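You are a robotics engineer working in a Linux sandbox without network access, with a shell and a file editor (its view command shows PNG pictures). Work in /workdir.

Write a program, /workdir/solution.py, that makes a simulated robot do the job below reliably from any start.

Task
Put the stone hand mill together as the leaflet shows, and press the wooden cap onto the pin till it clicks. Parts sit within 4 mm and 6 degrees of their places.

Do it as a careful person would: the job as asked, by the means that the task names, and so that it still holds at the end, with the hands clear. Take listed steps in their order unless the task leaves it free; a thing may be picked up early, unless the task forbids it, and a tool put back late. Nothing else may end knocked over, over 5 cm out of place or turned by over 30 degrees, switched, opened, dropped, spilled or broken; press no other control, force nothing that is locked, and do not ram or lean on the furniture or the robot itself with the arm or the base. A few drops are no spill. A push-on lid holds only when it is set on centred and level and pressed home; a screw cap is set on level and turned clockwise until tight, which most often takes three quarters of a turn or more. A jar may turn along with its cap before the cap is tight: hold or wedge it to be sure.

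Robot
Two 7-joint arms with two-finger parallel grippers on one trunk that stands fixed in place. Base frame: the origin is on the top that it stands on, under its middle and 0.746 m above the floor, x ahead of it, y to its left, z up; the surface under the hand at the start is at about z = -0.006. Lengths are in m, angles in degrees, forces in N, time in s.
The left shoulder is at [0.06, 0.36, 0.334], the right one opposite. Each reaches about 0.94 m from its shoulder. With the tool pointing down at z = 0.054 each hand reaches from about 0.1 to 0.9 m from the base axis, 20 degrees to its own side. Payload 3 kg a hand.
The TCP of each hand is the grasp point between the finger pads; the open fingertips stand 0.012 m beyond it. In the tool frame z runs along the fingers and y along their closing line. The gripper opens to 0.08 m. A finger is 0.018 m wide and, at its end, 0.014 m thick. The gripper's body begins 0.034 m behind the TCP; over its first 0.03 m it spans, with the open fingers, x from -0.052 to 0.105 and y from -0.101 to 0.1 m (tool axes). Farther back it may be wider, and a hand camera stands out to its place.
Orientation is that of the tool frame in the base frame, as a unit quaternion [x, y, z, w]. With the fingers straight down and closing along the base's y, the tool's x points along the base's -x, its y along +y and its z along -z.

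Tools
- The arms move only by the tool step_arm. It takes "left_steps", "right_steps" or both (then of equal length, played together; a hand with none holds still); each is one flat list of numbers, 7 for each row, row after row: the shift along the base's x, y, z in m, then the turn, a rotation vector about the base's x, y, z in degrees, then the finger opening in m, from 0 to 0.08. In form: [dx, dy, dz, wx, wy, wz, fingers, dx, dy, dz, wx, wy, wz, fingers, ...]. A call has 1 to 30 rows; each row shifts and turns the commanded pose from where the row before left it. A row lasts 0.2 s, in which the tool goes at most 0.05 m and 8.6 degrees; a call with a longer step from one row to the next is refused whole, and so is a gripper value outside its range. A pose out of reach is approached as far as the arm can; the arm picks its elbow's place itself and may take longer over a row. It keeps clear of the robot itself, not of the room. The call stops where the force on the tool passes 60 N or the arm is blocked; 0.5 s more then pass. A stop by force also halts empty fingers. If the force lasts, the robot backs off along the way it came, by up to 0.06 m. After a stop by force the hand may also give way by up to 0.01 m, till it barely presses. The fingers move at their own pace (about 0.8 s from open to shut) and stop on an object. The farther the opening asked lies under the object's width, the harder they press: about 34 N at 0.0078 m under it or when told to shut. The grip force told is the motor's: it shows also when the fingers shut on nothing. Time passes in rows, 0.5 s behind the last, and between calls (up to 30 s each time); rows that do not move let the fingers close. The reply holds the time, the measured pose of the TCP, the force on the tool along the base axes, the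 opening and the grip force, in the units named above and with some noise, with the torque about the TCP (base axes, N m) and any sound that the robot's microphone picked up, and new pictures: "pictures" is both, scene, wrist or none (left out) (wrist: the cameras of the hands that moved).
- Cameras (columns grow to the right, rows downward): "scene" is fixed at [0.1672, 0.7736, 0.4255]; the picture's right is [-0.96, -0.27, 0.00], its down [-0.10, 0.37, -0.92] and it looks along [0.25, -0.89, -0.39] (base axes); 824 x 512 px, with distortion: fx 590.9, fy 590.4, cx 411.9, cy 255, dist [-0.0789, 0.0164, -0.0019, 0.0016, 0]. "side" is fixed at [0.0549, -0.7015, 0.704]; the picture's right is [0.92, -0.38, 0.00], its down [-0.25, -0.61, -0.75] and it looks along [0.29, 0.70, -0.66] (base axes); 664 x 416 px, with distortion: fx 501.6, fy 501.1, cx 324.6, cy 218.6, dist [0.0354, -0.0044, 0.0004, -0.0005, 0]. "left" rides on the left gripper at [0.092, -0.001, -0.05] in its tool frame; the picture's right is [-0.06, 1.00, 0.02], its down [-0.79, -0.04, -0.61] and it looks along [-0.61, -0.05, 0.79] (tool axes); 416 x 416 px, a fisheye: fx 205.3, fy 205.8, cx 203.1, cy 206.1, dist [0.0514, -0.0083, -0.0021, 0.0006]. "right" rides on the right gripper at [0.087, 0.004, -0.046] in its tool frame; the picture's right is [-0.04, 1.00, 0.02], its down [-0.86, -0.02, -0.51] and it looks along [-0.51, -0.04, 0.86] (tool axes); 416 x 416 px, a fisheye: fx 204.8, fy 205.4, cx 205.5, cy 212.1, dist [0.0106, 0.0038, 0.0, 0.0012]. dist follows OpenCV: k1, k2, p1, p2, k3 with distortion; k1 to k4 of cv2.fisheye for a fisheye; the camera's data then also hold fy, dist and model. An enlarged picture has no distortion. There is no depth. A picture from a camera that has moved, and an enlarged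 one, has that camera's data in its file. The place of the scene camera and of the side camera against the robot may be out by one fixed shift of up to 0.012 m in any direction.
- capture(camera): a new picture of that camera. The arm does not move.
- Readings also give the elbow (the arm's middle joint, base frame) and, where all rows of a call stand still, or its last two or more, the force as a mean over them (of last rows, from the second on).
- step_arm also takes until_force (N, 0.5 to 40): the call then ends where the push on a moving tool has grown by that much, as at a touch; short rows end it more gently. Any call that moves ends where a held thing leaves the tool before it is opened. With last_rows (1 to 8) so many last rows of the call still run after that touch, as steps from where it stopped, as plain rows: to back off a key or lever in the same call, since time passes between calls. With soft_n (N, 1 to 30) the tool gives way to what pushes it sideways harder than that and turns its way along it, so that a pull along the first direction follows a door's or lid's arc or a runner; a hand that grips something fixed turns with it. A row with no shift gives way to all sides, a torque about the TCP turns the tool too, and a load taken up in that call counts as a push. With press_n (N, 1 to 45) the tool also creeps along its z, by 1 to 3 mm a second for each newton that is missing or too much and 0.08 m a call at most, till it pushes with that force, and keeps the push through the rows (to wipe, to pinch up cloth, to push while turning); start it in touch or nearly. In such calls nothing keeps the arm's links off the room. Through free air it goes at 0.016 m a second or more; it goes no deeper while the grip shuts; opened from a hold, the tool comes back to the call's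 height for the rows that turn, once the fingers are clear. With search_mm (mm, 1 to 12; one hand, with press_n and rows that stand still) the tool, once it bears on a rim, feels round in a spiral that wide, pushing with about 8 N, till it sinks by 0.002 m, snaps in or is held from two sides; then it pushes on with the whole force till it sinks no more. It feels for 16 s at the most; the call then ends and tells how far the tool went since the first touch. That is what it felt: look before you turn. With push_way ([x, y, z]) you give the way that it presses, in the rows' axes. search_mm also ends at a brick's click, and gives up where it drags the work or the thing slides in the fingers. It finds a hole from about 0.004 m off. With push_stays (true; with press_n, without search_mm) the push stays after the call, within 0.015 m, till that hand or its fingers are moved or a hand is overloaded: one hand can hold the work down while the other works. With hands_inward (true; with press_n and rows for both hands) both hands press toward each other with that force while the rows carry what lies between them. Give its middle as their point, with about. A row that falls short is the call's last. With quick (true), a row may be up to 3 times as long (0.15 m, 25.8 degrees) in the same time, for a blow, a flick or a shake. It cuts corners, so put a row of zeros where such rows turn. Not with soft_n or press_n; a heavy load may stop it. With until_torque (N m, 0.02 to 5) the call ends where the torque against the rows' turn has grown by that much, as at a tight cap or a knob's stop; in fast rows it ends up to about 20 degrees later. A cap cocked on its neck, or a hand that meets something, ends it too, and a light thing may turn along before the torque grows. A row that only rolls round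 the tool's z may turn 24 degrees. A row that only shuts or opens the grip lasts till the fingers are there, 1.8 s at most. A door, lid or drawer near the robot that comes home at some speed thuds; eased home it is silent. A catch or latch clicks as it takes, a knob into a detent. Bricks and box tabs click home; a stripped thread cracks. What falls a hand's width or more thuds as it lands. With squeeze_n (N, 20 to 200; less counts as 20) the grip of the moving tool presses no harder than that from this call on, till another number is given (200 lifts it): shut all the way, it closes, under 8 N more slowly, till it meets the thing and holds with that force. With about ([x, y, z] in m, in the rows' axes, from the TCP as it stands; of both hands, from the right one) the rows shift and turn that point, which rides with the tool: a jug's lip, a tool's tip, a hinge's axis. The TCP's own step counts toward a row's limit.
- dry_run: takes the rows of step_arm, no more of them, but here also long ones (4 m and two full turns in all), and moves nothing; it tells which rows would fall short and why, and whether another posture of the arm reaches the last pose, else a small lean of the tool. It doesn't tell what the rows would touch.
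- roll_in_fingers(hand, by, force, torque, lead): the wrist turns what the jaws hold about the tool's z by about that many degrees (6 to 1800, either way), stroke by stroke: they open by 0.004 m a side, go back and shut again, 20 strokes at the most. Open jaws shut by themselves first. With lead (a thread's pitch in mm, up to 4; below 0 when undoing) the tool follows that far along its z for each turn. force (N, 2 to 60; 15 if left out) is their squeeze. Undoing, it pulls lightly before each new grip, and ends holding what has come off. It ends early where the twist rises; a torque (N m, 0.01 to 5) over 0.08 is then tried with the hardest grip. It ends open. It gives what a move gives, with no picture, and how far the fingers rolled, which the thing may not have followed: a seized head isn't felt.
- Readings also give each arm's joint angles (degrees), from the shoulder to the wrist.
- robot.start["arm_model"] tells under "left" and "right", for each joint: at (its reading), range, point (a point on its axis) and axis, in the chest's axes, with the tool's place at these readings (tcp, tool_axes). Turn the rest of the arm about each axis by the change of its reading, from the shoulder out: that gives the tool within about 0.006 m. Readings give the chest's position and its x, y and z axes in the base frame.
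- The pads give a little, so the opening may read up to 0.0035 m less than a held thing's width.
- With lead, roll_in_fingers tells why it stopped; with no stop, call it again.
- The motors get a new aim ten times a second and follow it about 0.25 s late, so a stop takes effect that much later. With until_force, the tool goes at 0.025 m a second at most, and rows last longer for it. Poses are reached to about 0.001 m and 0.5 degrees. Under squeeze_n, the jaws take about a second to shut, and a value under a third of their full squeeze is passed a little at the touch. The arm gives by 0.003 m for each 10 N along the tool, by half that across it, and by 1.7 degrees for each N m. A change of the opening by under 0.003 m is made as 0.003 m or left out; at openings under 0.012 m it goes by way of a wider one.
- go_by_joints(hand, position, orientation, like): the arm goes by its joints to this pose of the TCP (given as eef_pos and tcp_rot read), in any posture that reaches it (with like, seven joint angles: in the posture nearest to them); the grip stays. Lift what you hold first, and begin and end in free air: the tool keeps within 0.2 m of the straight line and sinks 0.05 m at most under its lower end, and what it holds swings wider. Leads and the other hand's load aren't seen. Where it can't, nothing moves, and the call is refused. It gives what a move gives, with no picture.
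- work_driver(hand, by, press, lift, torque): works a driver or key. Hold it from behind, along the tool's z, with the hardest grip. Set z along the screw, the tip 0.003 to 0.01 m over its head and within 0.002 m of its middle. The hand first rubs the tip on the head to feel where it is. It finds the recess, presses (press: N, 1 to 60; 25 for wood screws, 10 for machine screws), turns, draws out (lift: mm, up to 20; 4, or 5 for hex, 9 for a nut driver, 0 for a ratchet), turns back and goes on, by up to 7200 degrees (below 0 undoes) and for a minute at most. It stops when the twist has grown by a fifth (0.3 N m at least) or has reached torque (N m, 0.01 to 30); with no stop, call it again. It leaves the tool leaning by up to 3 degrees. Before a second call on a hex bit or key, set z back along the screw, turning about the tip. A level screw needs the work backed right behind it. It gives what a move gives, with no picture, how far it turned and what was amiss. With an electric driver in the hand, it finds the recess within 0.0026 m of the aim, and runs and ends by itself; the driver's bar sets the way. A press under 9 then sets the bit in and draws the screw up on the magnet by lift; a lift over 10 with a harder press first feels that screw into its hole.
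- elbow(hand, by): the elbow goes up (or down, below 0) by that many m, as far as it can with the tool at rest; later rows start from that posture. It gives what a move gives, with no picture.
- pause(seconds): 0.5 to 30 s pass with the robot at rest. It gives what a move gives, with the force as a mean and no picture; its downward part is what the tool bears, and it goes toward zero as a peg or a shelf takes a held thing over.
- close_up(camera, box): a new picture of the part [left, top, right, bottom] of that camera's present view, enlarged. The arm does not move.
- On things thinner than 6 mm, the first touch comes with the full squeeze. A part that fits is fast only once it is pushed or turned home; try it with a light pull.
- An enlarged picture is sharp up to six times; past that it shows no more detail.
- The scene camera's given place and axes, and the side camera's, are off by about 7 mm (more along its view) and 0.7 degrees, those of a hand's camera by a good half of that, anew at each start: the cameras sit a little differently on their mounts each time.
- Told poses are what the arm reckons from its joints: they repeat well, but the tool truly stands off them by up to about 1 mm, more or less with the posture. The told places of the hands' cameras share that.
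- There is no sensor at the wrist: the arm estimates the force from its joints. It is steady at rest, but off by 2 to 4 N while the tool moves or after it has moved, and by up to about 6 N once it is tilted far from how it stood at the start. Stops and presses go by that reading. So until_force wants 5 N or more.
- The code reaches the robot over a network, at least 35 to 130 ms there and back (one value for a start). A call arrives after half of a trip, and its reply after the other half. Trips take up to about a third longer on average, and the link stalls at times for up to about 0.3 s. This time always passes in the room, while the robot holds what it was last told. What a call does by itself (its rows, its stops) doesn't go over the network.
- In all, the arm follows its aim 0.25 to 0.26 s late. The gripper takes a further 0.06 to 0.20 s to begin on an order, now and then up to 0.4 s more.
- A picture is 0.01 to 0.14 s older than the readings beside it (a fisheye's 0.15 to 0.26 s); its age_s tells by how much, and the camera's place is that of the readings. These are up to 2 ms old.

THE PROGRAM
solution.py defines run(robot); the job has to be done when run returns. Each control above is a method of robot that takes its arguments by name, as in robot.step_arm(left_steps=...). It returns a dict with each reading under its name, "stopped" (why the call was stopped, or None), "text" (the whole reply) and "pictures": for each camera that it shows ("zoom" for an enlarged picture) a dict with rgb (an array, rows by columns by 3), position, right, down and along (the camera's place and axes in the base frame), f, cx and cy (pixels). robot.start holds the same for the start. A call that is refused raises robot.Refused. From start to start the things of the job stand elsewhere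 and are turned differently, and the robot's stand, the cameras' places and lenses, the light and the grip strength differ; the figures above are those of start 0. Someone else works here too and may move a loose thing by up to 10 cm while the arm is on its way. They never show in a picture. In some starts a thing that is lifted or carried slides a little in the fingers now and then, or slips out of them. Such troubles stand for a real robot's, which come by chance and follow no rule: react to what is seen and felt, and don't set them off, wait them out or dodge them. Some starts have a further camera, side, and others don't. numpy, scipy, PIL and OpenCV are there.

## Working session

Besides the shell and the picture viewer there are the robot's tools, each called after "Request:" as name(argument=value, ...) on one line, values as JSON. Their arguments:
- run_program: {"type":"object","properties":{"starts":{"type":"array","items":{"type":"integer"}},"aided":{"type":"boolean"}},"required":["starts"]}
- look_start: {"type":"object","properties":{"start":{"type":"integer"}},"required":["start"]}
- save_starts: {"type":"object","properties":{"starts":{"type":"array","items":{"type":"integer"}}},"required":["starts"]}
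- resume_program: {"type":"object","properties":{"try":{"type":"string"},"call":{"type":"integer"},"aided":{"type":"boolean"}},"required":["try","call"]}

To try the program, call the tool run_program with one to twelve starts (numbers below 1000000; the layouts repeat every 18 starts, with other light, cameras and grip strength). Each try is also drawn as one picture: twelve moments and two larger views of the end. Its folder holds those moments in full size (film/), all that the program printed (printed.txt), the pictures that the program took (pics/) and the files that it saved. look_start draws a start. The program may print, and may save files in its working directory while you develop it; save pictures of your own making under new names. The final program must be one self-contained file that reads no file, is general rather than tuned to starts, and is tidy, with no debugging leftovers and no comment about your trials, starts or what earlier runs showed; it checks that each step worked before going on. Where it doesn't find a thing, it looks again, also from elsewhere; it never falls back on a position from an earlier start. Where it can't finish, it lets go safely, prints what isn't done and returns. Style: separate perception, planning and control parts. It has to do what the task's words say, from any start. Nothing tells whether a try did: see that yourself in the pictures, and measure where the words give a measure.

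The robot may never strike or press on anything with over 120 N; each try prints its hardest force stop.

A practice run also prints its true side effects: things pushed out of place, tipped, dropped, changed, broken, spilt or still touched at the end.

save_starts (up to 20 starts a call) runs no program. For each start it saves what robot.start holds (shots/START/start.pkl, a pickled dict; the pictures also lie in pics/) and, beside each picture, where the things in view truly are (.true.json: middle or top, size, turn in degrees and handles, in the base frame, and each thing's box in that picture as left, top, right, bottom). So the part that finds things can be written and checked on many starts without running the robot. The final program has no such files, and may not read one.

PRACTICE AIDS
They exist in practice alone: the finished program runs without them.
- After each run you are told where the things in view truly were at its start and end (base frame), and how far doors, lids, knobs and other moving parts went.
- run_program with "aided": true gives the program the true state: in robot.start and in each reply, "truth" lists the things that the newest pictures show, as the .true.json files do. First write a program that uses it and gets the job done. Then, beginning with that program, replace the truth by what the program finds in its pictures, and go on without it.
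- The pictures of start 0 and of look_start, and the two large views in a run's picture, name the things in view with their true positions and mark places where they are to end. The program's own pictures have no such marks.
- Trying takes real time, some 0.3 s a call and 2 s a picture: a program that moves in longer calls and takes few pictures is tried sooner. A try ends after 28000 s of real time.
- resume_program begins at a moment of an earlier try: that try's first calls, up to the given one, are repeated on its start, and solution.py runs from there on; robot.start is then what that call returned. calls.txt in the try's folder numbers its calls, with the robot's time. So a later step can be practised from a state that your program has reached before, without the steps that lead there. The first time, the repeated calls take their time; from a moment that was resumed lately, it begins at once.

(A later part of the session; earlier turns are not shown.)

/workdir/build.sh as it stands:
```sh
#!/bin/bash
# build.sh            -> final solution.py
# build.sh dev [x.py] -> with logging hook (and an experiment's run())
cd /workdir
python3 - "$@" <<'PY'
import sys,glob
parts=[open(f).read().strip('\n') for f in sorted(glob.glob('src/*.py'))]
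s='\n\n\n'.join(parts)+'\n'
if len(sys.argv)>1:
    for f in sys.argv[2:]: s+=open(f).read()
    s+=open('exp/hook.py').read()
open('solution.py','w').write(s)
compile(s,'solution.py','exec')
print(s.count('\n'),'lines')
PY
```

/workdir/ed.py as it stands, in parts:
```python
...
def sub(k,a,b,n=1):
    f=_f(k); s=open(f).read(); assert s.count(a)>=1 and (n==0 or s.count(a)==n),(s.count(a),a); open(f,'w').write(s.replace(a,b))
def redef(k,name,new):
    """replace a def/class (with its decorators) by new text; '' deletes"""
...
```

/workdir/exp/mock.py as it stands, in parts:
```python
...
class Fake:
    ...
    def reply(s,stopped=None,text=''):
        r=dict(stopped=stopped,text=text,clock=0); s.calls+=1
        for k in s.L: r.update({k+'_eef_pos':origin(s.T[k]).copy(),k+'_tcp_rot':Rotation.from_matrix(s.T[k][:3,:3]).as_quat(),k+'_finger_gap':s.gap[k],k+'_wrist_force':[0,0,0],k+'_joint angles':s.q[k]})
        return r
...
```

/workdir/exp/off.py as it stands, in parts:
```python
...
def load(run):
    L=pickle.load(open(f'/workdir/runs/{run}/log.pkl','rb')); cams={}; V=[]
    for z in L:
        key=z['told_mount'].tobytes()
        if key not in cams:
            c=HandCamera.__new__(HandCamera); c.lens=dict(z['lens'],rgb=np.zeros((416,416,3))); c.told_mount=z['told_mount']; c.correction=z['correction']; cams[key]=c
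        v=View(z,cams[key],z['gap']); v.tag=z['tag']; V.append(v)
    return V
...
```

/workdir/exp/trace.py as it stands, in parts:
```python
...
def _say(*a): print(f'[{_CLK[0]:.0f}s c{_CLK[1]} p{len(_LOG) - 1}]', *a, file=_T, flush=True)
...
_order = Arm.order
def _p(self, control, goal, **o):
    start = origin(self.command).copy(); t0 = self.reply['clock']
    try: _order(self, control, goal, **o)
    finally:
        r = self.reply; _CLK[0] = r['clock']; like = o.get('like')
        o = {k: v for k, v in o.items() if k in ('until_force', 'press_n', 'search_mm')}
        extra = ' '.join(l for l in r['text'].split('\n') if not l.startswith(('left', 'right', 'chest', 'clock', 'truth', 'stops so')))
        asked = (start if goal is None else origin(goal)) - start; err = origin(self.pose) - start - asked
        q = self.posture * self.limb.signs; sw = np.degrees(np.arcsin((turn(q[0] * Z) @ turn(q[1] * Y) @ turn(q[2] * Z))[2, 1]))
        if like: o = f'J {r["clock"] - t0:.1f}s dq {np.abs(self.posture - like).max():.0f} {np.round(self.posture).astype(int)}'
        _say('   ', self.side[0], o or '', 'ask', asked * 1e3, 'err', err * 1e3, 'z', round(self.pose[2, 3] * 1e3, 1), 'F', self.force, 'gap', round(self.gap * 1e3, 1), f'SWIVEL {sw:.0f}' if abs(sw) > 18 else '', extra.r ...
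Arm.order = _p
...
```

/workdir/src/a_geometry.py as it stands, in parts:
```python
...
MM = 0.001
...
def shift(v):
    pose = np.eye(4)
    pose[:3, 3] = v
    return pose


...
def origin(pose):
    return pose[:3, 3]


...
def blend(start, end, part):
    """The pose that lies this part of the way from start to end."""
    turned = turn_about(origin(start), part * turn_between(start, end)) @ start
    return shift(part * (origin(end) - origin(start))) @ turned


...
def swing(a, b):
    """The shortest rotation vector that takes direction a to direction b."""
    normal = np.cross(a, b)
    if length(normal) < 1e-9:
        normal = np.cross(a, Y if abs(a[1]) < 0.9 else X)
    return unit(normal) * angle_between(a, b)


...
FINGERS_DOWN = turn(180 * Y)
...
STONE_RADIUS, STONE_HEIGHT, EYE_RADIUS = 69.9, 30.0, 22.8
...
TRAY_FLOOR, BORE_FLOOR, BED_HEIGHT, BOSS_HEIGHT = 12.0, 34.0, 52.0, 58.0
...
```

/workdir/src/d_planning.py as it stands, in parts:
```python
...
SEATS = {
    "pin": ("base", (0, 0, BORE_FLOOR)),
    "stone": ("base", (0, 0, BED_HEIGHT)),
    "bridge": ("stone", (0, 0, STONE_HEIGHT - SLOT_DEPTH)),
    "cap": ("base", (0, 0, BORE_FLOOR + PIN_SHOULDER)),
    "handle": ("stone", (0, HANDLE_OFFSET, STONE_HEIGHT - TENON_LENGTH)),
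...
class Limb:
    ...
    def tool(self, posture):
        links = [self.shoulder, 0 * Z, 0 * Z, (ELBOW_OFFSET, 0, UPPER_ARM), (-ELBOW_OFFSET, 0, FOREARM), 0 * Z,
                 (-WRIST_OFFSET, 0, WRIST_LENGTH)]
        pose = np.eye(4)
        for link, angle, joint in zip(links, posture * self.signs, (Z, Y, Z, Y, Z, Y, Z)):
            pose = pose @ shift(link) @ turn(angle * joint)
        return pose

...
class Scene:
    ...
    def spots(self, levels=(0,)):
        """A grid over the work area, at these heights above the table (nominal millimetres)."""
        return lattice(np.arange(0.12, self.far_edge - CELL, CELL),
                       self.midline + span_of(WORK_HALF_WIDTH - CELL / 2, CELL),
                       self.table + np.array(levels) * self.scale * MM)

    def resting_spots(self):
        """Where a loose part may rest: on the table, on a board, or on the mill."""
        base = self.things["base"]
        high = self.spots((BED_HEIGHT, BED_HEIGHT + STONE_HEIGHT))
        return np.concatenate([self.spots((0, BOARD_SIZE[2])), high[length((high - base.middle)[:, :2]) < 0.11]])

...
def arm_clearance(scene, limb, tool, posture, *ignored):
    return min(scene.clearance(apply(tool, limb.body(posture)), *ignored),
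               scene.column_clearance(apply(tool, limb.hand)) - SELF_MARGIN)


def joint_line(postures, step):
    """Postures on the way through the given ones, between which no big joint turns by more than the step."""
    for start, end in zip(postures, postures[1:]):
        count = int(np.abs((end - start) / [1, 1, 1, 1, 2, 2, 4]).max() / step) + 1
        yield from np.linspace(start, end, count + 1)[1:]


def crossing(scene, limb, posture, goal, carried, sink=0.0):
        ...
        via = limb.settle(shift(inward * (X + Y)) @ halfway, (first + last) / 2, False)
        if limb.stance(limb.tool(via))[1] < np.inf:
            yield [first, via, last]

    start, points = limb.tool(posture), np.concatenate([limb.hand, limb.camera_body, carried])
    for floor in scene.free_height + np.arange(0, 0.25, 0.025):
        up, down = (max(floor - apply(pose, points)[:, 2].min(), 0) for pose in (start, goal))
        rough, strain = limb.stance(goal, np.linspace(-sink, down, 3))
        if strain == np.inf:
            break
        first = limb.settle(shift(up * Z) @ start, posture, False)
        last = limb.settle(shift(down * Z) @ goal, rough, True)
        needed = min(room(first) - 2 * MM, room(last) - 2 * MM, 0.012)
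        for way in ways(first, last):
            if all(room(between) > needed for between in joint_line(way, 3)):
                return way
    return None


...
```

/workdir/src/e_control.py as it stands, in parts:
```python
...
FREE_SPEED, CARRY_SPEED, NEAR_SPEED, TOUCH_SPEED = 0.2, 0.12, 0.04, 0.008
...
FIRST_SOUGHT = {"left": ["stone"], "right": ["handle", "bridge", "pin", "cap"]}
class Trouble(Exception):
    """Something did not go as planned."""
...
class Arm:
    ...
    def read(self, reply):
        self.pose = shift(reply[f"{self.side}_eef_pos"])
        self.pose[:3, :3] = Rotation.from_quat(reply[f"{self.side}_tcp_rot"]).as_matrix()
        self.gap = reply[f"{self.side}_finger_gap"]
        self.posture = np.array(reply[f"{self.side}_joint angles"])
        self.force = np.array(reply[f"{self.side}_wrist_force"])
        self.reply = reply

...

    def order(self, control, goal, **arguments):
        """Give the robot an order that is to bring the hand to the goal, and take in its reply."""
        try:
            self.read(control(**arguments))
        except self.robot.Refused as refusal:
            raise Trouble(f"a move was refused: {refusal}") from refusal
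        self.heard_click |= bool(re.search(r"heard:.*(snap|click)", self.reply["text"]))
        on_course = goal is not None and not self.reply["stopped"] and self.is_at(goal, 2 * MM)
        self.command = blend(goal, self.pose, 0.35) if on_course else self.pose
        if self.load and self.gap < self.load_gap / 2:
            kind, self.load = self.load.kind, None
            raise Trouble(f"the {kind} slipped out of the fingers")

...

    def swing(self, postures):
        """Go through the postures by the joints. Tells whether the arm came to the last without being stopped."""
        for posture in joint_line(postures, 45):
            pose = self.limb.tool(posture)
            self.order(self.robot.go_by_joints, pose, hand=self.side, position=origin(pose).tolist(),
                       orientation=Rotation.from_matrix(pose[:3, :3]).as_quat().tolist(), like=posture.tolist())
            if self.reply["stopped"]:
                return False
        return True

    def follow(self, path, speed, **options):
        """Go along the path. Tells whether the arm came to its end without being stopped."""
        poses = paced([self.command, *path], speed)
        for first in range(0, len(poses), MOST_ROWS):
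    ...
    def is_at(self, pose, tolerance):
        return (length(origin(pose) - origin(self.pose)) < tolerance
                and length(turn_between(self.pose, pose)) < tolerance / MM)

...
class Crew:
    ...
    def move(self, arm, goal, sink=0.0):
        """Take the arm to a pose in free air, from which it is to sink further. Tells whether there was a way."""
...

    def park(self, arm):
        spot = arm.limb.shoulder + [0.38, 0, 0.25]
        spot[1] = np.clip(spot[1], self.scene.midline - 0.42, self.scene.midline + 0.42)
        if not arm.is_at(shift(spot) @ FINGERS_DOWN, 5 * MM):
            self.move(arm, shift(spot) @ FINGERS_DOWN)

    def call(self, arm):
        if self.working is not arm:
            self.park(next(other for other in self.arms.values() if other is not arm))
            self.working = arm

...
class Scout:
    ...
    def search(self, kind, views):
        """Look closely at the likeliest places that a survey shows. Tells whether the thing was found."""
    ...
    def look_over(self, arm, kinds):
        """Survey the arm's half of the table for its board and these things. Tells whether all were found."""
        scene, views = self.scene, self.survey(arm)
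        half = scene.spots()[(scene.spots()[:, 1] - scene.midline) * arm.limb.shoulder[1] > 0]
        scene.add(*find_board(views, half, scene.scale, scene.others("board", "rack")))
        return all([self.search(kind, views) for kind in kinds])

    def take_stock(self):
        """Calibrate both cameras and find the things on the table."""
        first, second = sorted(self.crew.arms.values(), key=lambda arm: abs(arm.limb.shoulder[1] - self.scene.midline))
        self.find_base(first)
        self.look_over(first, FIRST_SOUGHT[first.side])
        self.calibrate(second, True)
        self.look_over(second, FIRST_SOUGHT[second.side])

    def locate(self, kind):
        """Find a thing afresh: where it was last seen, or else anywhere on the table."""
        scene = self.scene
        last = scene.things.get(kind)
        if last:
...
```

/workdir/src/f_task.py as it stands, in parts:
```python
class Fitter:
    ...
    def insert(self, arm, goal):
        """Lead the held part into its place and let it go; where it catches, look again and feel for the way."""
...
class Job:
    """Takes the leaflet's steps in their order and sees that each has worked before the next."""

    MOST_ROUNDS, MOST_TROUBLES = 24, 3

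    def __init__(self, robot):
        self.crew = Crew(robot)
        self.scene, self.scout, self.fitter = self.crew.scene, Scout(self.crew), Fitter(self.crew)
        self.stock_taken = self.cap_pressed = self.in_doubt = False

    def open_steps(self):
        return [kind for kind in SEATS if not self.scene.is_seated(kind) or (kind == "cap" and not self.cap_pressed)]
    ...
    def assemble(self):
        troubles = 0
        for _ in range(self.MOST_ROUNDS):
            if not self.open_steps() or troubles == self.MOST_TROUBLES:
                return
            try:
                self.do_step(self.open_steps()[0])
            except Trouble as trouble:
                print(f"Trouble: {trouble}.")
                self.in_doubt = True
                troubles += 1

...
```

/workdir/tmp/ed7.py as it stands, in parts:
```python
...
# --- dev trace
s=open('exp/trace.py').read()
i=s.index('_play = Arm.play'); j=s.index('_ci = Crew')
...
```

```bash
cd /workdir && sed -n 185,345p runs/021_start23/trace.txt | cut -c1-190
```

```text
[428s c266 p60]     r  ask [ 0.  0. 12.] err [ 0.2 -0.2 -2.1] z 38.6 F [0.8 0.  0.4] gap 28.8  
[428s c267 p60]     r  ask [-0.2  0.2  2.1] err [ 0.2  0.  -0.2] z 40.5 F [0.5 0.4 0.2] gap 28.8  
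[430s c268 p60]     r  ask [ 0.  0. 20.] err [0.2 0.2 0.3] z 60.9 F [ 1.3 -0.2  0.7] gap 28.8  
[430s c268 p60] > locate bridge
[432s c269 p60]     r  ask [ 0.2  0.4 73.5] err [-0.5  0.1  0.2] z 134.4 F [1.1 0.3 0.1] gap 28.8  
[433s c270 p60]     r J 1.7s dq 3 [ 55   2   4 120   2  57 -10] ask [  56.2 -140.3  171.3] err [ 0.5 -0.3 -0.3] z 305.2 F [1.6 1.  1.1] gap 28.8  
[435s c271 p60]     r J 1.6s dq 0 [ 38 -28  10 137   5  71   1] ask [ -18.8 -167.6   91.1] err [ 0.3 -0.   0.2] z 396.7 F [0.2 0.8 0.6] gap 28.8  
[437s c272 p60]     r J 2.1s dq 0 [ -2 -28   2 109   1  99  -1] ask [ 117.3 -307.9  187.3] err [ 0.1 -0.1 -0.1] z 583.8 F [0.7 0.7 1. ] gap 28.8  
[439s c273 p60]     l J 124.6s dq 1 [  8 -23   0 137  -2  74 -40] ask [  12.   -49.5 -223.8] err [ 0.2  0.1 -0.3] z 360.1 F [ 1.1  0.  -0.2] gap 79.9  
[441s c274 p60]     l J 1.7s dq 2 [ 19 -18  -2 164  -4  50 -80] ask [-112.5  -27.1 -196.6] err [ 0.3 -0.4 -0.6] z 163.0 F [ 2.7  0.8 -0.5] gap 79.9  
[446s c278 p61]     l J 2.9s dq 1 [ 22 -19   1 163  -1  60  -1] ask [-34.  -25.9  11.1] err [-0.2  0.2 -0.2] z 174.3 F [ 1.7  0.7 -3.1] gap 79.9  
[450s c281 p62]     l J 2.9s dq 0 [ 28 -23   5 167   5  51  79] ask [-19.2 -48.1  -5.8] err [0.1 0.1 0.1] z 168.7 F [-0.2  1.9 -0.4] gap 79.9  
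[450s c283 p63]   identify bridge([285.4 256.8  18.6] y91 t89.8 q0.76) 5.2s
[450s c283 p63] > advance bridge
[450s c283 p63]   choose Plan(left cost 12.9 grip 0.7 lean 44>46 stage -> bridge([285.  256.6  50.6] y131 t90.0 q0.76)) 3.0s
[450s c283 p63] > pick left bridge([285.4 256.8  18.6] y91 t89.8 q0.76)
[461s c284 p63]     l  ask [0. 0. 0.] err [ 0.1 -0.  -0.2] z 168.4 F [-0.2  1.8 -0.2] gap 30.7  
[464s c285 p63]     l J 3.1s dq 5 [ 61  -6 -16 161 -33  65 -18] ask [ -0.8  30.3 -31.6] err [ 0.3 -0.1  0.3] z 137.2 F [ 1.3  0.1 -1. ] gap 30.7  
[466s c286 p63]     l  ask [ -0.1   0.  -80.9] err [-0.1 -0.  -0.5] z 55.6 F [ 0.2 -0.2 -0.6] gap 30.7  
[466s c289 p64]   track bridge([285.2 256.1  18.6] y91 t89.8 q0.97) 0.1s
[469s c290 p64]     l  ask [-0.2 -0.7  0.2] err [-0.1  0.4 -0.4] z 55.7 F [ 0.  -0.4 -0.6] gap 30.7  
[474s c291 p64]     l {'until_force': 8} ask [  0.   -0.2 -30. ] err [-0.1 -0.4 -0.6] z 25.3 F [ 1.6 -0.9 -0.4] gap 30.7  
[474s c293 p65]   track bridge([285.2 256.4  18.6] y91 t89.8 q0.94) 0.1s
[476s c294 p65]     l  ask [0. 0. 0.] err [-0.1 -0.3 -0.3] z 25.4 F [ 1.8 -0.9 -0.4] gap 19.2  
[478s c295 p65]     l  ask [ 0.  0. 30.] err [-0.1 -0.   0.1] z 55.7 F [ 1.   1.6 -3.3] gap 19.2  
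[478s c298 p66]   find_held bridge([285.2 256.1  49.2] y91 t90.9 q0.95) 0.1s
[478s c298 p66] > set_down left bridge([285.  256.6  50.6] y131 t90.0 q0.76)
[482s c299 p66]     l  ask [  0.1  -0.4 108.6] err [-0.3  0.4  0.2] z 164.4 F [ 1.8 -2.  -1.5] gap 19.2  
[482s c300 p66] !! a move was refused: it found no way there; nothing moved
[482s c300 p66]     l J 0.0s dq 170 [ 63 -12 -16 161 -33  70 -19] ask [ 4.1 13.5 43.8] err [ -4.3 -13.2 -43.7] z 164.4 F [ 1.8 -2.  -1.5] gap 19.2  
[482s c300 p66] > put_away left
[485s c301 p66]     l J 2.4s dq 6 [ 38   0  -5 152 -11  71  -8] ask [ 10.7   4.7 -25.1] err [ 0.  -0.2 -0. ] z 139.2 F [ 1.3  1.8 -0.1] gap 19.2  
[487s c302 p66]     l  ask [ -0.    0.1 -95.4] err [ 0.  -0.3 -0.1] z 43.7 F [ 3.4  0.8 -2.7] gap 19.2  
[487s c302 p66] > set_down left bridge([285.  256.6  17.7] y131 t90.9 q0.95)
[488s c303 p66]     l  ask [-0.   0.1  0.1] err [-0.2 -0.2  0.1] z 43.9 F [ 3.5  0.7 -2.6] gap 19.2  
[488s c305 p67]   find_held bridge([284.9 256.5  38.1] y131 t90.9 q0.92) 0.1s
[490s c306 p67]     l  ask [-0.1  0.1 -8.2] err [ 0.1 -0.1  0. ] z 35.7 F [ 2.9  0.  -1.5] gap 19.2  
[493s c307 p67]     l {'until_force': 6} ask [ -0.1   0.  -12. ] err [ 0.5 -0.2  2. ] z 25.7 F [ 2.7  0.3 -0.2] gap 19.2  stopped in row 8 (left hand): force
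[493s c307 p67] > release left
[494s c308 p67]     l  ask [0. 0. 0.] err [-0.1  0.   0. ] z 25.7 F [ 3.   0.5 -1.6] gap 29.3  
[496s c309 p67]     l  ask [ 0.  0. 12.] err [-0.4  0.2  0.2] z 37.9 F [ 2.   1.1 -3.7] gap 29.3  
[497s c310 p67]     l  ask [ 0.   0.  20.5] err [-0.   0.2 -0.3] z 57.9 F [ 2.6  0.4 -3.2] gap 29.3  
[499s c311 p67]     l  ask [-0.   0.1 79. ] err [-0.7  0.1  0.4] z 137.5 F [ 1.8  1.1 -3.6] gap 29.3  
[499s c311 p67] > locate bridge
[500s c312 p67]     l  ask [0. 0. 0.] err [-0.5  0.1  0.2] z 137.4 F [ 2.8  0.2 -2.9] gap 79.9  
[503s c313 p67]     l J 2.6s dq 1 [ 17 -18  -1 164  -4  50 -80] ask [44.2 39.7 26.9] err [0.  0.  0.5] z 164.7 F [ 1.2 -1.1 -2.5] gap 79.9  
[507s c316 p68]     l J 2.9s dq 1 [ 23 -19   0 162  -1  60  -1] ask [-33.9 -26.1  10.7] err [ 0.  -0.4  0.1] z 175.2 F [ 3.   1.2 -1.7] gap 79.9  
[511s c319 p69]     l J 2.9s dq 1 [ 28 -23   6 167   5  51  79] ask [-19.3 -47.9  -6. ] err [ 0.   0.3 -0.4] z 168.8 F [ 2.3  0.7 -0.2] gap 79.9  
[511s c321 p70]   identify bridge([285.  256.7  18.6] y131 t89.5 q0.75) 4.7s
[511s c321 p70] > review
[519s c322 p70]     l J 6.6s dq 4 [ 55  -4   4 154   0  30  75] ask [ -15.2 -202.7  -14.7] err [ 0.1 -0.6  0. ] z 154.4 F [ 0.7  0.7 -0.5] gap 79.9  
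[524s c326 p71]     l J 2.7s dq 2 [ 56  -3   2 153   0  30  -1] ask [10.4  0.4 -0. ] err [-0.4  0.1  0. ] z 154.4 F [-0.7 -0.2  0. ] gap 79.9  
[528s c329 p72]     l J 2.8s dq 1 [ 56  -1   2 151   0  30 -76] ask [  3.  -10.1  -0. ] err [-0.1 -0.3 -0.6] z 153.8 F [0.3 0.7 0.7] gap 79.9  
[528s c332 p73]   refine base([277.3  -0.3  28. ] y0 t0.0 q0.66) 1.6s
[528s c332 p73]   refine stone([276.3  -0.2  68.8] y76 t0.3 q0.71) 2.5s
[528s c332 p73]   refine pin([276.8  -0.7  68.1] y-15 t0.7 q0.56) 1.5s
[528s c332 p73] > advance bridge
[528s c332 p73]   choose Plan(left cost 11.8 grip 0.7 lean 44>46 stage -> bridge([285.  256.6  50.6] y-62 t90.0 q0.75)) 2.9s
[528s c332 p73] > pick left bridge([285.  256.7  18.6] y131 t89.5 q0.75)
[540s c333 p73]     l  ask [0. 0. 0.] err [-0.1 -0.1  0.1] z 154.3 F [ 0.9  0.6 -0.4] gap 31.2  
[542s c334 p73]     l  ask [-0.2 -0.1  4.9] err [ 0.3  0.2 -0. ] z 159.1 F [ 1.7 -0.6 -0.2] gap 31.2  
[544s c335 p73]     l J 2.4s dq 2 [ 40  -4  -6 152 -11  75  -8] ask [ 11.3 247.3   2.8] err [-0.1 -0.1  0.3] z 162.2 F [ 2.6  0.4 -3.3] gap 31.2  
[546s c336 p73]     l  ask [   0.     0.  -105.9] err [ 0.2 -0.   0.2] z 56.4 F [ 1.3  0.  -1.3] gap 31.2  
[546s c339 p74]   track bridge([285.4 256.4  18.6] y131 t89.5 q0.79) 0.1s
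[550s c340 p74]     l  ask [ 0.4 -0.2 -0.1] err [-0.3  0.4 -0.1] z 56.1 F [ 2.  -0.2 -1.9] gap 31.2  
[554s c341 p74]     l {'until_force': 8} ask [  0.1  -0.1 -30.2] err [-0.1  0.1  0.1] z 26.0 F [ 3.   0.1 -1.9] gap 31.2  
[554s c343 p75]   track bridge([284.8 256.5  18.6] y131 t89.5 q0.86) 0.1s
[557s c344 p75]     l  ask [0. 0. 0.] err [-0.1  0.1  0. ] z 26.0 F [ 3.   0.1 -2.1] gap 19.2  
[558s c345 p75]     l  ask [ 0.  0. 30.] err [-0.2  0.1 -0.7] z 55.3 F [ 1.6 -0.3 -1.9] gap 19.2  
[558s c347 p76]   find_held bridge([285.4 256.5  48.5] y132 t90.8 q0.96) 0.1s
[558s c347 p76] > set_down left bridge([285.  256.6  50.6] y-62 t90.0 q0.75)
[562s c348 p76]     l  ask [  0.5  -0.2 109.8] err [-0.2  0.4 -0. ] z 165.5 F [ 0.7  0.  -2.7] gap 19.2  
[565s c349 p76]     l J 3.0s dq 1 [  48   -8  -11  152  -16   80 -101] ask [-5.3  3.3 21.3] err [-0.3 -0.3  0.3] z 187.1 F [ 2.3  1.6 -3.1] gap 19.2  
[568s c350 p76]     l J 3.0s dq 0 [  54  -12  -14  154  -21   84 -194] ask [-3.5  2.9 20.7] err [ 0.1  0.1 -0.1] z 207.5 F [ 1.1  0.5 -2.5] gap 19.2  
[570s c351 p76]     l  ask [  -0.    -0.  -120.4] err [-0.1  0.3 -0.4] z 86.8 F [ 3.   0.6 -0.1] gap 19.2  
[570s c354 p77]   find_held bridge([285.  257.2  69.9] y-49 t90.1 q0.92) 0.1s
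[574s c355 p77]     l  ask [-0.1 -0.6 -7.4] err [ 0.3 -0.4 -0.2] z 79.5 F [ 0.5 -0.1  0. ] gap 19.2  
[576s c356 p77]     l {'until_force': 6} ask [ -0.1   0.1 -11.9] err [ 0.4 -0.8  2. ] z 69.7 F [ 2.  -0.5  0.3] gap 19.2  stopped in row 8 (left hand): force
[576s c356 p77] > release left
[577s c357 p77]     l  ask [0. 0. 0.] err [ 0.   0.1 -0.1] z 69.6 F [ 2.2 -0.5  0.2] gap 29.3  
[579s c358 p77]     l  ask [ 0.  0. 12.] err [-0.4  0.7  0.1] z 81.8 F [ 0.6  0.1 -3.8] gap 29.3  
[580s c359 p77]     l  ask [ 0.   0.  41.7] err [-0.3  0.8  0.1] z 123.6 F [ 3.4  1.1 -3.9] gap 29.3  
[580s c359 p77] > locate bridge
[582s c360 p77]     l  ask [0. 0. 0.] err [-0.3  0.5 -0.1] z 123.4 F [ 3.3  0.8 -3.8] gap 79.9  
[584s c361 p77]     l  ask [-0.4  0.4 54. ] err [-0.2  0.3  0.3] z 177.8 F [ 2.3  0.3 -3.4] gap 79.9  
[587s c362 p77]     l J 3.6s dq 1 [ 24 -19  -4 165  -3  50 -77] ask [ 38.7  13.4 -15.9] err [ 0.1  0.5 -0.3] z 161.4 F [ 2.7 -1.5 -1.6] gap 79.9  
[591s c365 p78]     l J 2.8s dq 2 [ 21 -17   2 169   0  44  -2] ask [-18.8  -9.1 -25.3] err [-0.   0.4 -0.2] z 136.1 F [ 1.1  1.2 -0.9] gap 79.9  
[595s c368 p79]     l J 2.9s dq 0 [ 31 -23  -3 168   0  51  79] ask [-13.9 -23.9  30. ] err [-0.2  0.3 -0.1] z 166.2 F [ 1.6  1.5 -2.1] gap 79.9  
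[595s c370 p80]   identify bridge([285.2 257.3  52.6] y42 t89.9 q0.85) 4.9s
[595s c370 p80] > advance bridge
[595s c370 p80]   choose Plan(left cost 12.0 grip 1.0 lean 44>46 stage -> bridge([285.  256.6  16.1] y122 t0.0 q0.85)) 5.2s
[595s c370 p80] > pick left bridge([285.2 257.3  52.6] y42 t89.9 q0.85)
[608s c371 p80]     l  ask [0. 0. 0.] err [ 0.   0.2 -0.1] z 166.1 F [ 1.5  1.5 -1.9] gap 33.4  
[612s c372 p80]     l J 3.7s dq 1 [ 18 -16   0 162  11  62 -43] ask [-1.9 24.4 -2.4] err [0.3 0.1 0.4] z 164.2 F [ 3.1  0.5 -0.8] gap 33.4  
[616s c373 p80]     l J 3.7s dq 4 [   8   -9    1  157   22   73 -164] ask [1.5 5.2 6.6] err [ 0.2  0.4 -0.4] z 170.1 F [ 0.4 -0.6 -2. ] gap 33.4  
[617s c374 p80]     l  ask [ -0.1  -0.1 -46.9] err [-0.4  0.3  0.6] z 124.0 F [2.3 0.9 0.2] gap 33.4  
[617s c376 p81]   track bridge([285.3 258.1  52.6] y39 t89.9 q0.74) 0.1s
[620s c377 p81]     l  ask [ 0.4  0.3 -0.2] err [ 0.3 -0.4  0.1] z 123.5 F [ 1.4 -0.8 -1.3] gap 33.4  
[626s c378 p81]     l {'until_force': 8} ask [ -0.1   0.1 -47.5] err [ 0.1 -0.1 -0. ] z 75.9 F [ 2.4 -0.7 -1.3] gap 33.4  
[628s c379 p81]     l {'until_force': 8} ask [-0.   0.1 -4.7] err [ 0.4  0.1 -0.2] z 71.0 F [ 3.2  0.1 -0.8] gap 33.4  
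[628s c381 p82]   track bridge([283.7 257.3  52.6] y41 t89.9 q0.82) 0.1s
[630s c382 p82]     l  ask [0. 0. 0.] err [ 0.1  0.1 -0.2] z 70.9 F [ 3.2  0.2 -0.9] gap 21.4  
[632s c383 p82]     l  ask [ 0.  0. 30.] err [-0.6  0.1 -0.3] z 100.7 F [ 1.6 -0.2 -2.3] gap 21.4  
[632s c386 p83]   find_held bridge([284.5 257.8  82.4] y35 t89.6 q0.90) 0.1s
[632s c386 p83] > set_down left bridge([285.  256.6  16.1] y122 t0.0 q0.85)
[636s c387 p83]     l  ask [  0.3  -0.3 108.5] err [ 0.3  0.  -0.1] z 209.4 F [ 1.4 -0.7 -2.2] gap 21.4  
[636s c388 p83] !! a move was refused: it found no way there; nothing moved
[636s c388 p83]     l J 0.0s dq 152 [   5  -15    4  155   20   81 -164] ask [  0.7 -19.8 -43.5] err [-0.5 19.8 43.4] z 209.4 F [ 1.4 -0.7 -2.2] gap 21.4  
[636s c388 p83] > put_away left
[638s c389 p83]     l J 1.6s dq 0 [   5  -11    4  156   20   76 -165] ask [ -0.   -0.9 -25. ] err [ 0.2 -0.4 -0.2] z 184.2 F [ 2.5 -1.  -1. ] gap 21.4  
[640s c390 p83]     l  ask [ -0.1   0.1 -95.3] err [-0.4 -0.2  0.1] z 89.1 F [ 3.2 -0.7 -1. ] gap 21.4  
[640s c390 p83] > set_down left bridge([285.  256.6  50.6] y28 t89.6 q0.90)
[641s c391 p83]     l  ask [ 0.1  0.1 -0. ] err [-0.5 -0.2  0.3] z 89.3 F [ 3.3 -0.6 -1.1] gap 21.4  
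[641s c393 p84]   find_held bridge([284.4 256.5  70.8] y44 t89.7 q0.91) 0.1s
[643s c394 p84]     l  ask [ 0.2  0.  -8. ] err [0.5 0.1 0.2] z 81.3 F [ 2.6  0.9 -1. ] gap 21.4  
[646s c395 p84]     l {'until_force': 6} ask [ -0.2  -0.  -12.1] err [ 0.9 -0.   1.8] z 70.9 F [4.  0.  0.3] gap 21.4  stopped in row 8 (left hand): force
[646s c395 p84] > release left
[647s c396 p84]     l  ask [0. 0. 0.] err [-0.1  0.   0. ] z 70.9 F [ 3.5  0.1 -0.1] gap 31.2  
[648s c397 p84]     l  ask [ 0.  0. 12.] err [-0.7  0.1  0. ] z 82.9 F [ 2.6  0.7 -3.5] gap 31.2  
[650s c398 p84]     l  ask [ 0.   0.  40.5] err [-0.2 -0.  -0.2] z 123.2 F [ 2.8 -0.1 -2.2] gap 31.2  
[652s c399 p84]     l  ask [-0.2 -0.  47. ] err [-0.4 -0.2  0.3] z 170.6 F [ 1.5  0.3 -3.4] gap 31.2  
[652s c399 p84] > locate bridge
[653s c400 p84]     l  ask [0. 0. 0.] err [-0.3 -0.1  0. ] z 170.4 F [ 1.5  0.3 -3.5] gap 79.9  
[656s c401 p84]     l J 2.9s dq 0 [ 23 -19  -3 166  -3  49 -77] ask [32.7  4.5 -8.9] err [-0.4 -0.  -0.3] z 161.2 F [-0.1  1.  -1.3] gap 79.9  
[660s c404 p85]     l J 2.7s dq 2 [ 21 -16   2 169   0  44  -2] ask [-18.6  -9.  -25.3] err [-0.1 -0.4 -0.2] z 135.9 F [ 0.8  0.5 -1.2] gap 79.9  
[664s c407 p86]     l J 2.8s dq 0 [ 31 -23  -3 168   0  51  79] ask [-13.7 -23.7  30. ] err [-0.   0.2 -0.3] z 165.8 F [ 1.   1.4 -1.8] gap 79.9  
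[664s c409 p87]   identify bridge([286.2 256.7  52.3] y6 t90.1 q0.84) 5.0s
[664s c409 p87] > review
[672s c410 p87]     l J 7.0s dq 4 [ 55  -4   4 154   0  30  75] ask [ -22.7 -224.9  -11.8] err [-0.4 -0.5  0. ] z 154.2 F [ 1.7  1.7 -0.4] gap 79.9  
[677s c414 p88]     l J 2.8s dq 3 [ 56  -3   2 153   0  30  -1] ask [10.6  0.4 -0. ] err [-0.1  0.   0.1] z 154.3 F [0.7 0.3 0.7] gap 79.9  
[681s c417 p89]     l J 2.8s dq 0 [ 56  -1   2 151   0  30 -76] ask [  2.9 -10.1  -0. ] err [-0.1 -0.2 -0.3] z 153.9 F [1.4 0.9 0.8] gap 79.9  
[681s c419 p90]   refine base([277.3  -0.3  28. ] y0 t0.0 q0.66) 1.6s
[681s c419 p90]   refine stone([276.2  -0.3  68.8] y76 t0.2 q0.71) 2.6s
[681s c419 p90]   refine pin([276.6  -0.9  67.9] y-15 t0.2 q0.57) 1.5s
[681s c419 p90] > advance bridge
[681s c419 p90]   choose Plan(left cost 12.1 grip 0.6 lean 44>46 stage -> bridge([285.  256.6  16.1] y140 t180.0 q0.84)) 4.8s
[681s c419 p90] > pick left bridge([286.2 256.7  52.3] y6 t90.1 q0.84)
[695s c420 p90]     l  ask [0. 0. 0.] err [ 0.  -0.2 -0.2] z 153.9 F [1.2 1.1 0.7] gap 32.9  
[697s c421 p90]     l J 1.9s dq 1 [  24   -5   10  154   12   52 -121] ask [ 42.3 160.9  -6.5] err [ 0.5  0.9 -0.1] z 147.4 F [ 0.9 -0.9 -1.2] gap 32.9  
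[698s c422 p90]     l J 1.9s dq 2 [  -8   -9   18  156   23   74 -166] ask [-33.  101.9  23. ] err [-0.4 -0.   0.6] z 171.1 F [ 2.4  0.6 -2.4] gap 32.9  
[700s c423 p90]     l  ask [  0.1   0.  -47.6] err [-0.1  0.1 -0.6] z 122.5 F [2.5 0.6 0.6] gap 32.9  
[700s c425 p91]   track bridge([285.7 256.5  52.3] y7 t90.1 q0.84) 0.1s
[702s c426 p91]     l  ask [-0.5 -0.   0.2] err [ 0.4  0.4 -0.5] z 122.6 F [2.7 1.  1.5] gap 32.9  
[709s c427 p91]     l {'until_force': 8} ask [ -0.1  -0.1 -47.5] err [-0.   0.  -0.8] z 74.7 F [2.9 0.5 1.6] gap 32.9  
[712s c428 p91]     l {'until_force': 8} ask [ -0.   -0.1 -17.1] err [ 0.1 -0.  -0.3] z 57.8 F [2.9 0.2 1.8] gap 32.9  
[712s c430 p92]   track bridge([285.5 257.   52.3] y4 t90.1 q0.84) 0.1s
[715s c431 p92]     l  ask [0. 0. 0.] err [ 0.1 -0.  -0.2] z 57.8 F [2.7 0.1 1.8] gap 21.4  
[716s c432 p92]     l  ask [ 0.  0. 30.] err [-0.4  0.1 -0. ] z 87.9 F [ 3.6 -1.1 -4.1] gap 21.4  
[716s c435 p93]   find_held bridge([284.6 256.5  81.8] y26 t92.1 q0.96) 0.1s
[716s c435 p93] > set_down left bridge([285.  256.6  16.1] y140 t180.0 q0.84)
[721s c436 p93]     l  ask [ -0.1  -0.1 109.2] err [-0.2  0.3 -0.2] z 196.9 F [ 1.4  1.  -2.8] gap 21.4  
[721s c437 p93] !! a move was refused: it found no way there; nothing moved
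[721s c437 p93]     l J 0.0s dq 163 [  -7  -14   16  156   24   79 -165] ask [ -4.5  -6.7 -30.9] err [ 4.3  6.9 30.8] z 196.9 F [ 1.4  1.  -2.8] gap 21.4  
[721s c437 p93] > put_away left
[723s c438 p93]     l J 1.8s dq 1 [   3   -9    6  157   22   74 -164] ask [  0.4   0.2 -24.9] err [ 0.2 -0.1 -0.5] z 171.6 F [ 2.7  0.3 -0.2] gap 21.4  
[724s c439 p93]     l  ask [ -0.1   0.  -95.2] err [-0.2 -0.5 -0.1] z 76.6 F [ 2.8  0.1 -0.3] gap 21.4  
[724s c439 p93] > set_down left bridge([285.  256.6  50.9] y26 t92.1 q0.96)
[726s c440 p93]     l  ask [0.1 0.2 0. ] err [-0.2 -0.4  0.1] z 76.8 F [ 2.8 -0.1 -0.6] gap 21.4  
[726s c442 p94]   find_held bridge([284.7 256.4  71. ] y26 t92.2 q0.96) 0.1s
[728s c443 p94]     l  ask [ 0.2 -0.1 -8.1] err [0.3 0.  0.2] z 68.9 F [ 2.6  1.1 -0.1] gap 21.4  
[731s c444 p94]     l {'until_force': 6} ask [ -0.1  -0.  -12.1] err [0.4 0.2 1.2] z 57.9 F [ 0.9 -0.5  3. ] gap 21.4  
```

```bash
cd /workdir && cat ed.py && cat exp/hook.py && cat exp/mock.py | head -120 && cat exp/par.sh
```

```text
"""tiny edit helpers for dev"""
import re,glob
def _f(k): return glob.glob(f'/workdir/src/{k}_*.py')[0] if len(k)==1 else k
def sub(k,a,b,n=1):
    f=_f(k); s=open(f).read(); assert s.count(a)>=1 and (n==0 or s.count(a)==n),(s.count(a),a); open(f,'w').write(s.replace(a,b))
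def redef(k,name,new):
    """replace a def/class (with its decorators) by new text; '' deletes"""
    f=_f(k); L=open(f).read().split('\n')
    hits=[i for i,l in enumerate(L) if re.match(rf'\s*(def|class) {name}\b',l)]; assert len(hits)==1,(name,hits)
    i=hits[0]; ind=len(L[i])-len(L[i].lstrip()); j=i+1
    while j<len(L) and (not L[j].strip() or len(L[j])-len(L[j].lstrip())>ind): j+=1
    if new:
        while not L[j-1].strip(): j-=1
    while L[i-1].strip().startswith('@'): i-=1
    L[i:j]=new.strip('\n').split('\n') if new else []
    open(f,'w').write('\n'.join(L))


# ---- dev hook ----
import pickle as _pickle, traceback as _tb, time as _time
_LOG = []
TAG = ['']
_vi = View.__init__
def _init(self, picture, camera, gap):
    _vi(self, picture, camera, gap)
    if picture['rgb'] is camera.lens['rgb']: return
    self.index = len(_LOG)
    _LOG.append(dict(picture, gap=gap, cam=camera, tag=TAG[0] or '/'.join(f.name for f in _tb.extract_stack()[-5:-2])))
View.__init__ = _init
_run = run
def run(robot):
    t0 = _time.process_time()
    try:
        _run(robot)
    except Exception as e:
        open('crash.txt', 'w').write(_tb.format_exc()); print('CRASH', repr(e))
    finally:
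        for z in _LOG:
            c = z.pop('cam'); z['told_mount'] = c.told_mount; z['correction'] = c.correction
            z['lens'] = {k: v for k, v in c.lens.items() if k != 'rgb'}
        _pickle.dump(_LOG, open('log.pkl', 'wb'))
        print('pictures', len(_LOG), 'cpu', round(_time.process_time() - t0))
exec(open('exp/sim.py').read().split("if __name__")[0])
import traceback
class Fake:
    class Refused(Exception): pass
    def __init__(s,n,W):
        s.start=pickle.load(open(f'shots/{n}/start.pkl','rb')); s.W=W; s.L=mklimbs(); s.notes=[]; s.pics=0; s.calls=0
        s.q={k:np.array(s.start[k+'_joint angles']) for k in s.L}; s.T={k:s.L[k].tool(s.q[k]) for k in s.L}; s.gap={k:0.08 for k in s.L}; s.held={}
    def note(s,t):
        t=t+'@'+'/'.join(f.name for f in traceback.extract_stack() if f.name in('pick','insert','set_down','park','survey','calibrate','close_views','press_cap','release','raise_hands','find_base'))
        if t not in s.notes: s.notes.append(t)
    def reply(s,stopped=None,text=''):
        r=dict(stopped=stopped,text=text,clock=0); s.calls+=1
        for k in s.L: r.update({k+'_eef_pos':origin(s.T[k]).copy(),k+'_tcp_rot':Rotation.from_matrix(s.T[k][:3,:3]).as_quat(),k+'_finger_gap':s.gap[k],k+'_wrist_force':[0,0,0],k+'_joint angles':s.q[k]})
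        return r
    def put(s,k,q):
        l=s.L[k]; s.q[k]=q; s.T[k]=T=l.tool(q)
        if k in s.held: s.W.add(s.held[k].moved(T))
        P=apply(T,l.body(q))
        for o in s.W.others():
            near=P[length(P-o.middle)<o.extent]
            if len(near) and o.distance(near).min()<0.001: s.note(f'{k[0]} hits {o.kind}')
        if s.W.clearance(P,*s.W.things)<-0.005: s.note(f'{k[0]} edge')
        if abs(swivel(l,q))>25: s.note(f'{k[0]} swivel')
        R=np.array(model[k]['range'])
        if ((q<R[:,0])|(q>R[:,1])).any(): s.note(f'{k[0]} limit{np.flatnonzero((q<R[:,0])|(q>R[:,1]))+1}')
    def step_arm(s,**a):
        k='left' if 'left_steps' in a else 'right'; rows=np.reshape(a[k+'_steps'],(-1,7)); T=s.T[k]
        assert len(rows)<=30 and length(rows[:,:3]).max()<=0.05 and length(rows[:,3:6]).max()<=8.6 and 0<=rows[0,6]<=0.08
        for i,r in enumerate(rows):
            T=shift(r[:3])@turn_about(origin(T),r[3:6])@T
            if i%4==3 or i==len(rows)-1: s.put(k,s.L[k].settle(T,s.q[k],False))
        g=rows[-1,6]
        if g==0 and k not in s.held and s.gap[k]>0:
            o=min((s.W.things[x] for x in SEATS),key=lambda o:o.distance(origin(T)[None])[0])
            s.gap[k]=0
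            if o.distance(origin(T)[None])[0]<0.02: s.held[k]=EXPECT[0].moved(inverse(T)); s.gap[k]=THICKNESS[o.kind]*o.mm
        elif g>0:
            h=s.held.pop(k,None); s.gap[k]=g
            if h and h.kind=='bridge' and s.W.is_over_bed(s.W.things['bridge']): s.W.add(s.W.things['bridge'].moved(shift(-0.0035*Z)))
        if 'until_force' in a and s.gap[k]==0: return s.reply('force','heard: snap')
        return s.reply()
    def go_by_joints(s,hand,position,orientation,like):
        for q in joint_line([s.q[hand],np.array(like)],4): s.put(hand,q)
        return s.reply()
    def pause(s,seconds): return s.reply()
    def pic(s,k):
        s.pics+=1; P=s.T[k]@s.L[k].camera.told_mount
        return dict(S0['pictures'][k],position=origin(P),right=P[:3,0],down=P[:3,1],along=P[:3,2])
    def capture(s,camera): return dict(pictures={camera:s.pic(camera)})
    def close_up(s,camera,box): return dict(pictures={'zoom':s.pic(camera)})
EXPECT=[None]; _pick=Fitter.pick
def _pk(self,arm,thing,grip): EXPECT[0]=grip.held; STEPS.append(thing.kind[0]+arm.side[0].upper()); return _pick(self,arm,thing,grip)
Fitter.pick=_pk
_lo=lookout
def lookout(scene,limb,entry,load,gap):
    p=_lo(scene,limb,entry,load,gap); v=limb.camera.preview(p,gap)
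    STEPS[-1]+=f"({length((origin(p)-origin(entry))[:2])*1e3:.0f}:"+','.join(f"{v.shows(landmarks(scene.things[n],load.kind),[load.moved(p),*scene.others(n)]).mean():.1f}" for n in TAKERS[load.kind])+')'
    return p
def true(kind,views=None):
    t=W.things[kind]
    if views is not None and sum(len(visible_outline(t,v,W.others(kind))[0])>=8 for v in views)<min(2,max(len(views),1)): return replace(t,score=0)
    return replace(t,score=0.8)
overview=lambda v,s:[true('base'),true('leaflet')]
calibrate=lambda cam,v,c,r,k:W.things['base'].on_axis(BED_HEIGHT)[2]
measure_base=lambda f,v:true('base')
find_board=lambda v,sp,s,o:[true(k) for k in('board','rack') if k in W.things]
candidates=lambda kind,sc,sp,v,o=(),count=1:[t for t in [true(kind,v)] if t.score]
identify=refine=lambda g,v,o:true(g.kind,v)
track=find_held=lambda t,v,o:true(t.kind,[v])
def trial(n,world):
    global W,STEPS; W=world; STEPS=[]; f=Fake(n,W); t0=time.time(); out=[]
    globals()['print']=lambda *a,**k:out.append(' '.join(map(str,a)))
    try: run(f)
    except Exception: out.append(traceback.format_exc()[-700:])
    del globals()['print']
    return f"{' '.join(STEPS)} | {' '.join(out)} | {f.notes} {f.pics}p {f.calls}c {time.time()-t0:.0f}s"
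if __name__=='__main__' and len(sys.argv)>1:
    for n in eval(sys.argv[1]): print(n,trial(n,mkscene(n)),flush=True)
#!/bin/bash
# par.sh script listA listB
export OMP_NUM_THREADS=1 OPENBLAS_NUM_THREADS=1; cd /workdir
(timeout 570 python3 $1 "$2" > tmp/o1.txt 2>&1 &  timeout 570 python3 $1 "$3" > tmp/o2.txt 2>&1; wait); cat tmp/o1.txt tmp/o2.txt
```

```bash
cd /workdir && cat > /tmp/p.py <<'EOF'
import sys; sys.path.insert(0,'/workdir')
from ed import *
redef('e','order','''
    def order(self, control, goal, **arguments):
        """Give the robot an order that is to bring the hand to the goal, and take in its reply."""
        self.read(control(**arguments))
        self.heard_click |= bool(re.search(r"heard:.*(snap|click)", self.reply["text"]))
        on_course = goal is not None and not self.reply["stopped"] and self.is_at(goal, 2 * MM)
        self.command = blend(goal, self.pose, 0.35) if on_course else self.pose
        if self.load and self.gap < self.load_gap / 2:
            kind, self.load = self.load.kind, None
            raise Trouble(f"the {kind} slipped out of the fingers")
''')
sub('e','''    def swing(self, postures):
        """Go through the postures by the joints. Tells whether the arm came to the last without being stopped."""
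        for posture in joint_line(postures, 45):
            pose = self.limb.tool(posture)
            self.order(self.robot.go_by_joints, pose, hand=self.side, position=origin(pose).tolist(),
                       orientation=Rotation.from_matrix(pose[:3, :3]).as_quat().tolist(), like=posture.tolist())
            if self.reply["stopped"]:
                return False
        return True
''','''    def swing(self, postures):
        """Go through the postures by the joints, or by rows where that is refused. Tells whether the way was free."""
        for posture in joint_line(postures, 45):
            pose = self.limb.tool(posture)
            try:
                self.order(self.robot.go_by_joints, pose, hand=self.side, position=origin(pose).tolist(),
                           orientation=Rotation.from_matrix(pose[:3, :3]).as_quat().tolist(), like=posture.tolist())
            except self.robot.Refused:
                self.follow([self.limb.tool(step) for step in joint_line([self.posture, posture], 5)], CARRY_SPEED)
            if self.reply["stopped"] or not self.is_at(pose, 0.01):
                return False
        return True
''')
sub('e','''        self.force = np.array(reply[f"{self.side}_wrist_force"])
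''','')
sub('exp/trace.py',"'F', self.force,","'F', np.array(r[self.side + '_wrist_force']),")
sub('exp/trace.py',"""    try: _order(self, control, goal, **o)
""","""    try: _order(self, control, goal, **o)
    except self.robot.Refused as e: _say('!! refused', e); raise
""")
sub('d','[1, 1, 1, 1, 2, 2, 4]','[1, 1, 1, 1, 2, 2, 2]')
sub('d','''        if strain == np.inf:
            break
        first =''','''        if strain == np.inf or arm_clearance(scene, limb, goal, rough) < 0:
            break
        first =''')
sub('d','high = self.spots((BED_HEIGHT, BED_HEIGHT + STONE_HEIGHT))','high = self.spots((BORE_FLOOR, BED_HEIGHT, BED_HEIGHT + STONE_HEIGHT))')
redef('e','park','''
    def park(self, arm):
        """Take the arm up and out of the other's way."""
        spot = arm.limb.shoulder + 0.25 * Z
        spot[1] = np.clip(spot[1], self.scene.midline - 0.42, self.scene.midline + 0.42)
        for ahead in (0.38, 0.34, 0.42):
            pose = shift(spot + ahead * X) @ FINGERS_DOWN
            if arm.is_at(pose, 5 * MM) or self.move(arm, pose):
                return
''')
sub('e','''        self.look_over(second, FIRST_SOUGHT[second.side])
''','''        self.look_over(second, FIRST_SOUGHT[second.side])
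        for arm in (second, first):
            missing = [kind for kind in SEATS if kind not in self.scene.things]
            if missing:
                self.look_over(arm, missing)
''')
sub('f','''        self.stock_taken = self.cap_pressed = self.in_doubt = False
''','''        self.setbacks = Trouble, robot.Refused
        self.stock_taken = self.cap_pressed = self.in_doubt = False
''')
sub('f','except Trouble as trouble:','except self.setbacks as trouble:',2)
sub('f','MOST_ROUNDS, MOST_TROUBLES = 24, 3','MOST_ROUNDS, MOST_TROUBLES = 24, 4')
EOF
python3 /tmp/p.py && ./build.sh && exp/par.sh exp/mock.py "range(9)" "[*range(9,18),24]" | cut -c1-210
```

```text
1973 lines
0 pL(12:1.0) sR(12:0.4) bR(25:0.8,1.0) cR(0:1.0) hL(12:1.0) | The mill is assembled. | [] 87p 257c 7s
1 pL(12:1.0) sR(12:0.4) bR(25:0.7,1.0) cL(0:1.0) hL(12:1.0) | The mill is assembled. | [] 87p 259c 10s
2 pL(12:1.0) sR(0:0.4) bL(25:0.7,1.0) cL(0:1.0) hL(12:1.0) | The mill is assembled. | ['r edge@raise_hands', 'r edge@find_base/park'] 87p 261c 8s
3 pL(12:1.0) sR(12:0.5) bL(25:0.8,1.0) cR(0:1.0) hR(12:1.0) | The mill is assembled. | [] 87p 264c 8s
4 pR(12:1.0) sR(12:0.4) bL(40:0.8,1.0) cL(12:1.0) hL(12:1.0) | The mill is assembled. | [] 86p 255c 14s
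5 pL(12:1.0) sR(12:0.4) bR bR bL bR(25:0.7,1.0) cL(0:1.0) hR(12:1.0) | The mill is assembled. | ['r edge@raise_hands', 'r edge@find_base'] 107p 357c 30s
6 pL(12:1.0) sR(12:0.5) bL bL(40:1.0,1.0) cL(0:1.0) hR(12:1.0) | The mill is assembled. | [] 94p 285c 13s
7 pL(12:1.0) sR(12:0.4) bL bR bL(40:0.9,1.0) cL(0:1.0) hL(12:1.0) | The mill is assembled. | ['r edge@raise_hands', 'r edge@find_base/park'] 101p 322c 21s
8 pR(12:1.0) sR(12:0.4) bR(25:0.6,1.0) cL(0:1.0) hL(12:1.0) | The mill is assembled. | [] 87p 257c 8s
9 pL(12:1.0) sR(12:0.4) bL(40:0.9,1.0) cR(12:1.0) hR(12:1.0) | The mill is assembled. | [] 87p 260c 9s
10 pR(12:1.0) sL(12:0.4) bR(40:0.8,1.0) cR(12:1.0) hL hR(0:1.0) | The mill is assembled. | ['l limit[7]@set_down', 'l limit[7]@set_down/release'] 94p 296c 11s
11 pR(12:1.0) sR(12:0.4) bR(25:0.9,1.0) cL(0:1.0) hR(12:1.0) | The mill is assembled. | [] 87p 254c 10s
12 pR(12:1.0) sR(12:0.4) bR(40:0.9,1.0) cR(0:1.0) hR(0:1.0) | The mill is assembled. | [] 87p 251c 6s
13 pL(12:1.0) sR(12:0.4) bL(25:0.8,1.0) cL(0:1.0) hL(12:1.0) | The mill is assembled. | [] 86p 257c 11s
14 pL(12:1.0) sR(12:0.4) bL(25:0.9,1.0) cL(0:1.0) hR(12:1.0) | The mill is assembled. | [] 87p 260c 8s
15 pL(12:1.0) sR(12:0.4) bL(25:0.8,0.8) cL(0:1.0) hL(12:1.0) | The mill is assembled. | [] 87p 257c 7s
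16 pR(12:1.0) sR(12:0.4) bL(40:0.9,1.0) cR(0:1.0) hL(12:1.0) | The mill is assembled. | [] 87p 256c 8s
17 pR(12:1.0) sL(12:0.4) bR bL(25:0.8,0.8) cR(12:1.0) cR(12:1.0) cR(12:1.0) cR(12:1.0) | Trouble: the fingers did not meet the cap. Trouble: the fingers did not meet the cap. Trouble: the fingers did not meet t
24 pL(12:1.0) sR(12:0.5) bL bL bR bR bL(40:1.0,1.0) cL(0:1.0) hR(12:1.0) | The mill is assembled. | [] 114p 383c 126s
```

```bash
cd /workdir && sed -i 's/\[0\]<0.02: s.held/[0]<0.015: s.held/' exp/mock.py && ./build.sh dev exp/trace.py
```

```text
2066 lines
```

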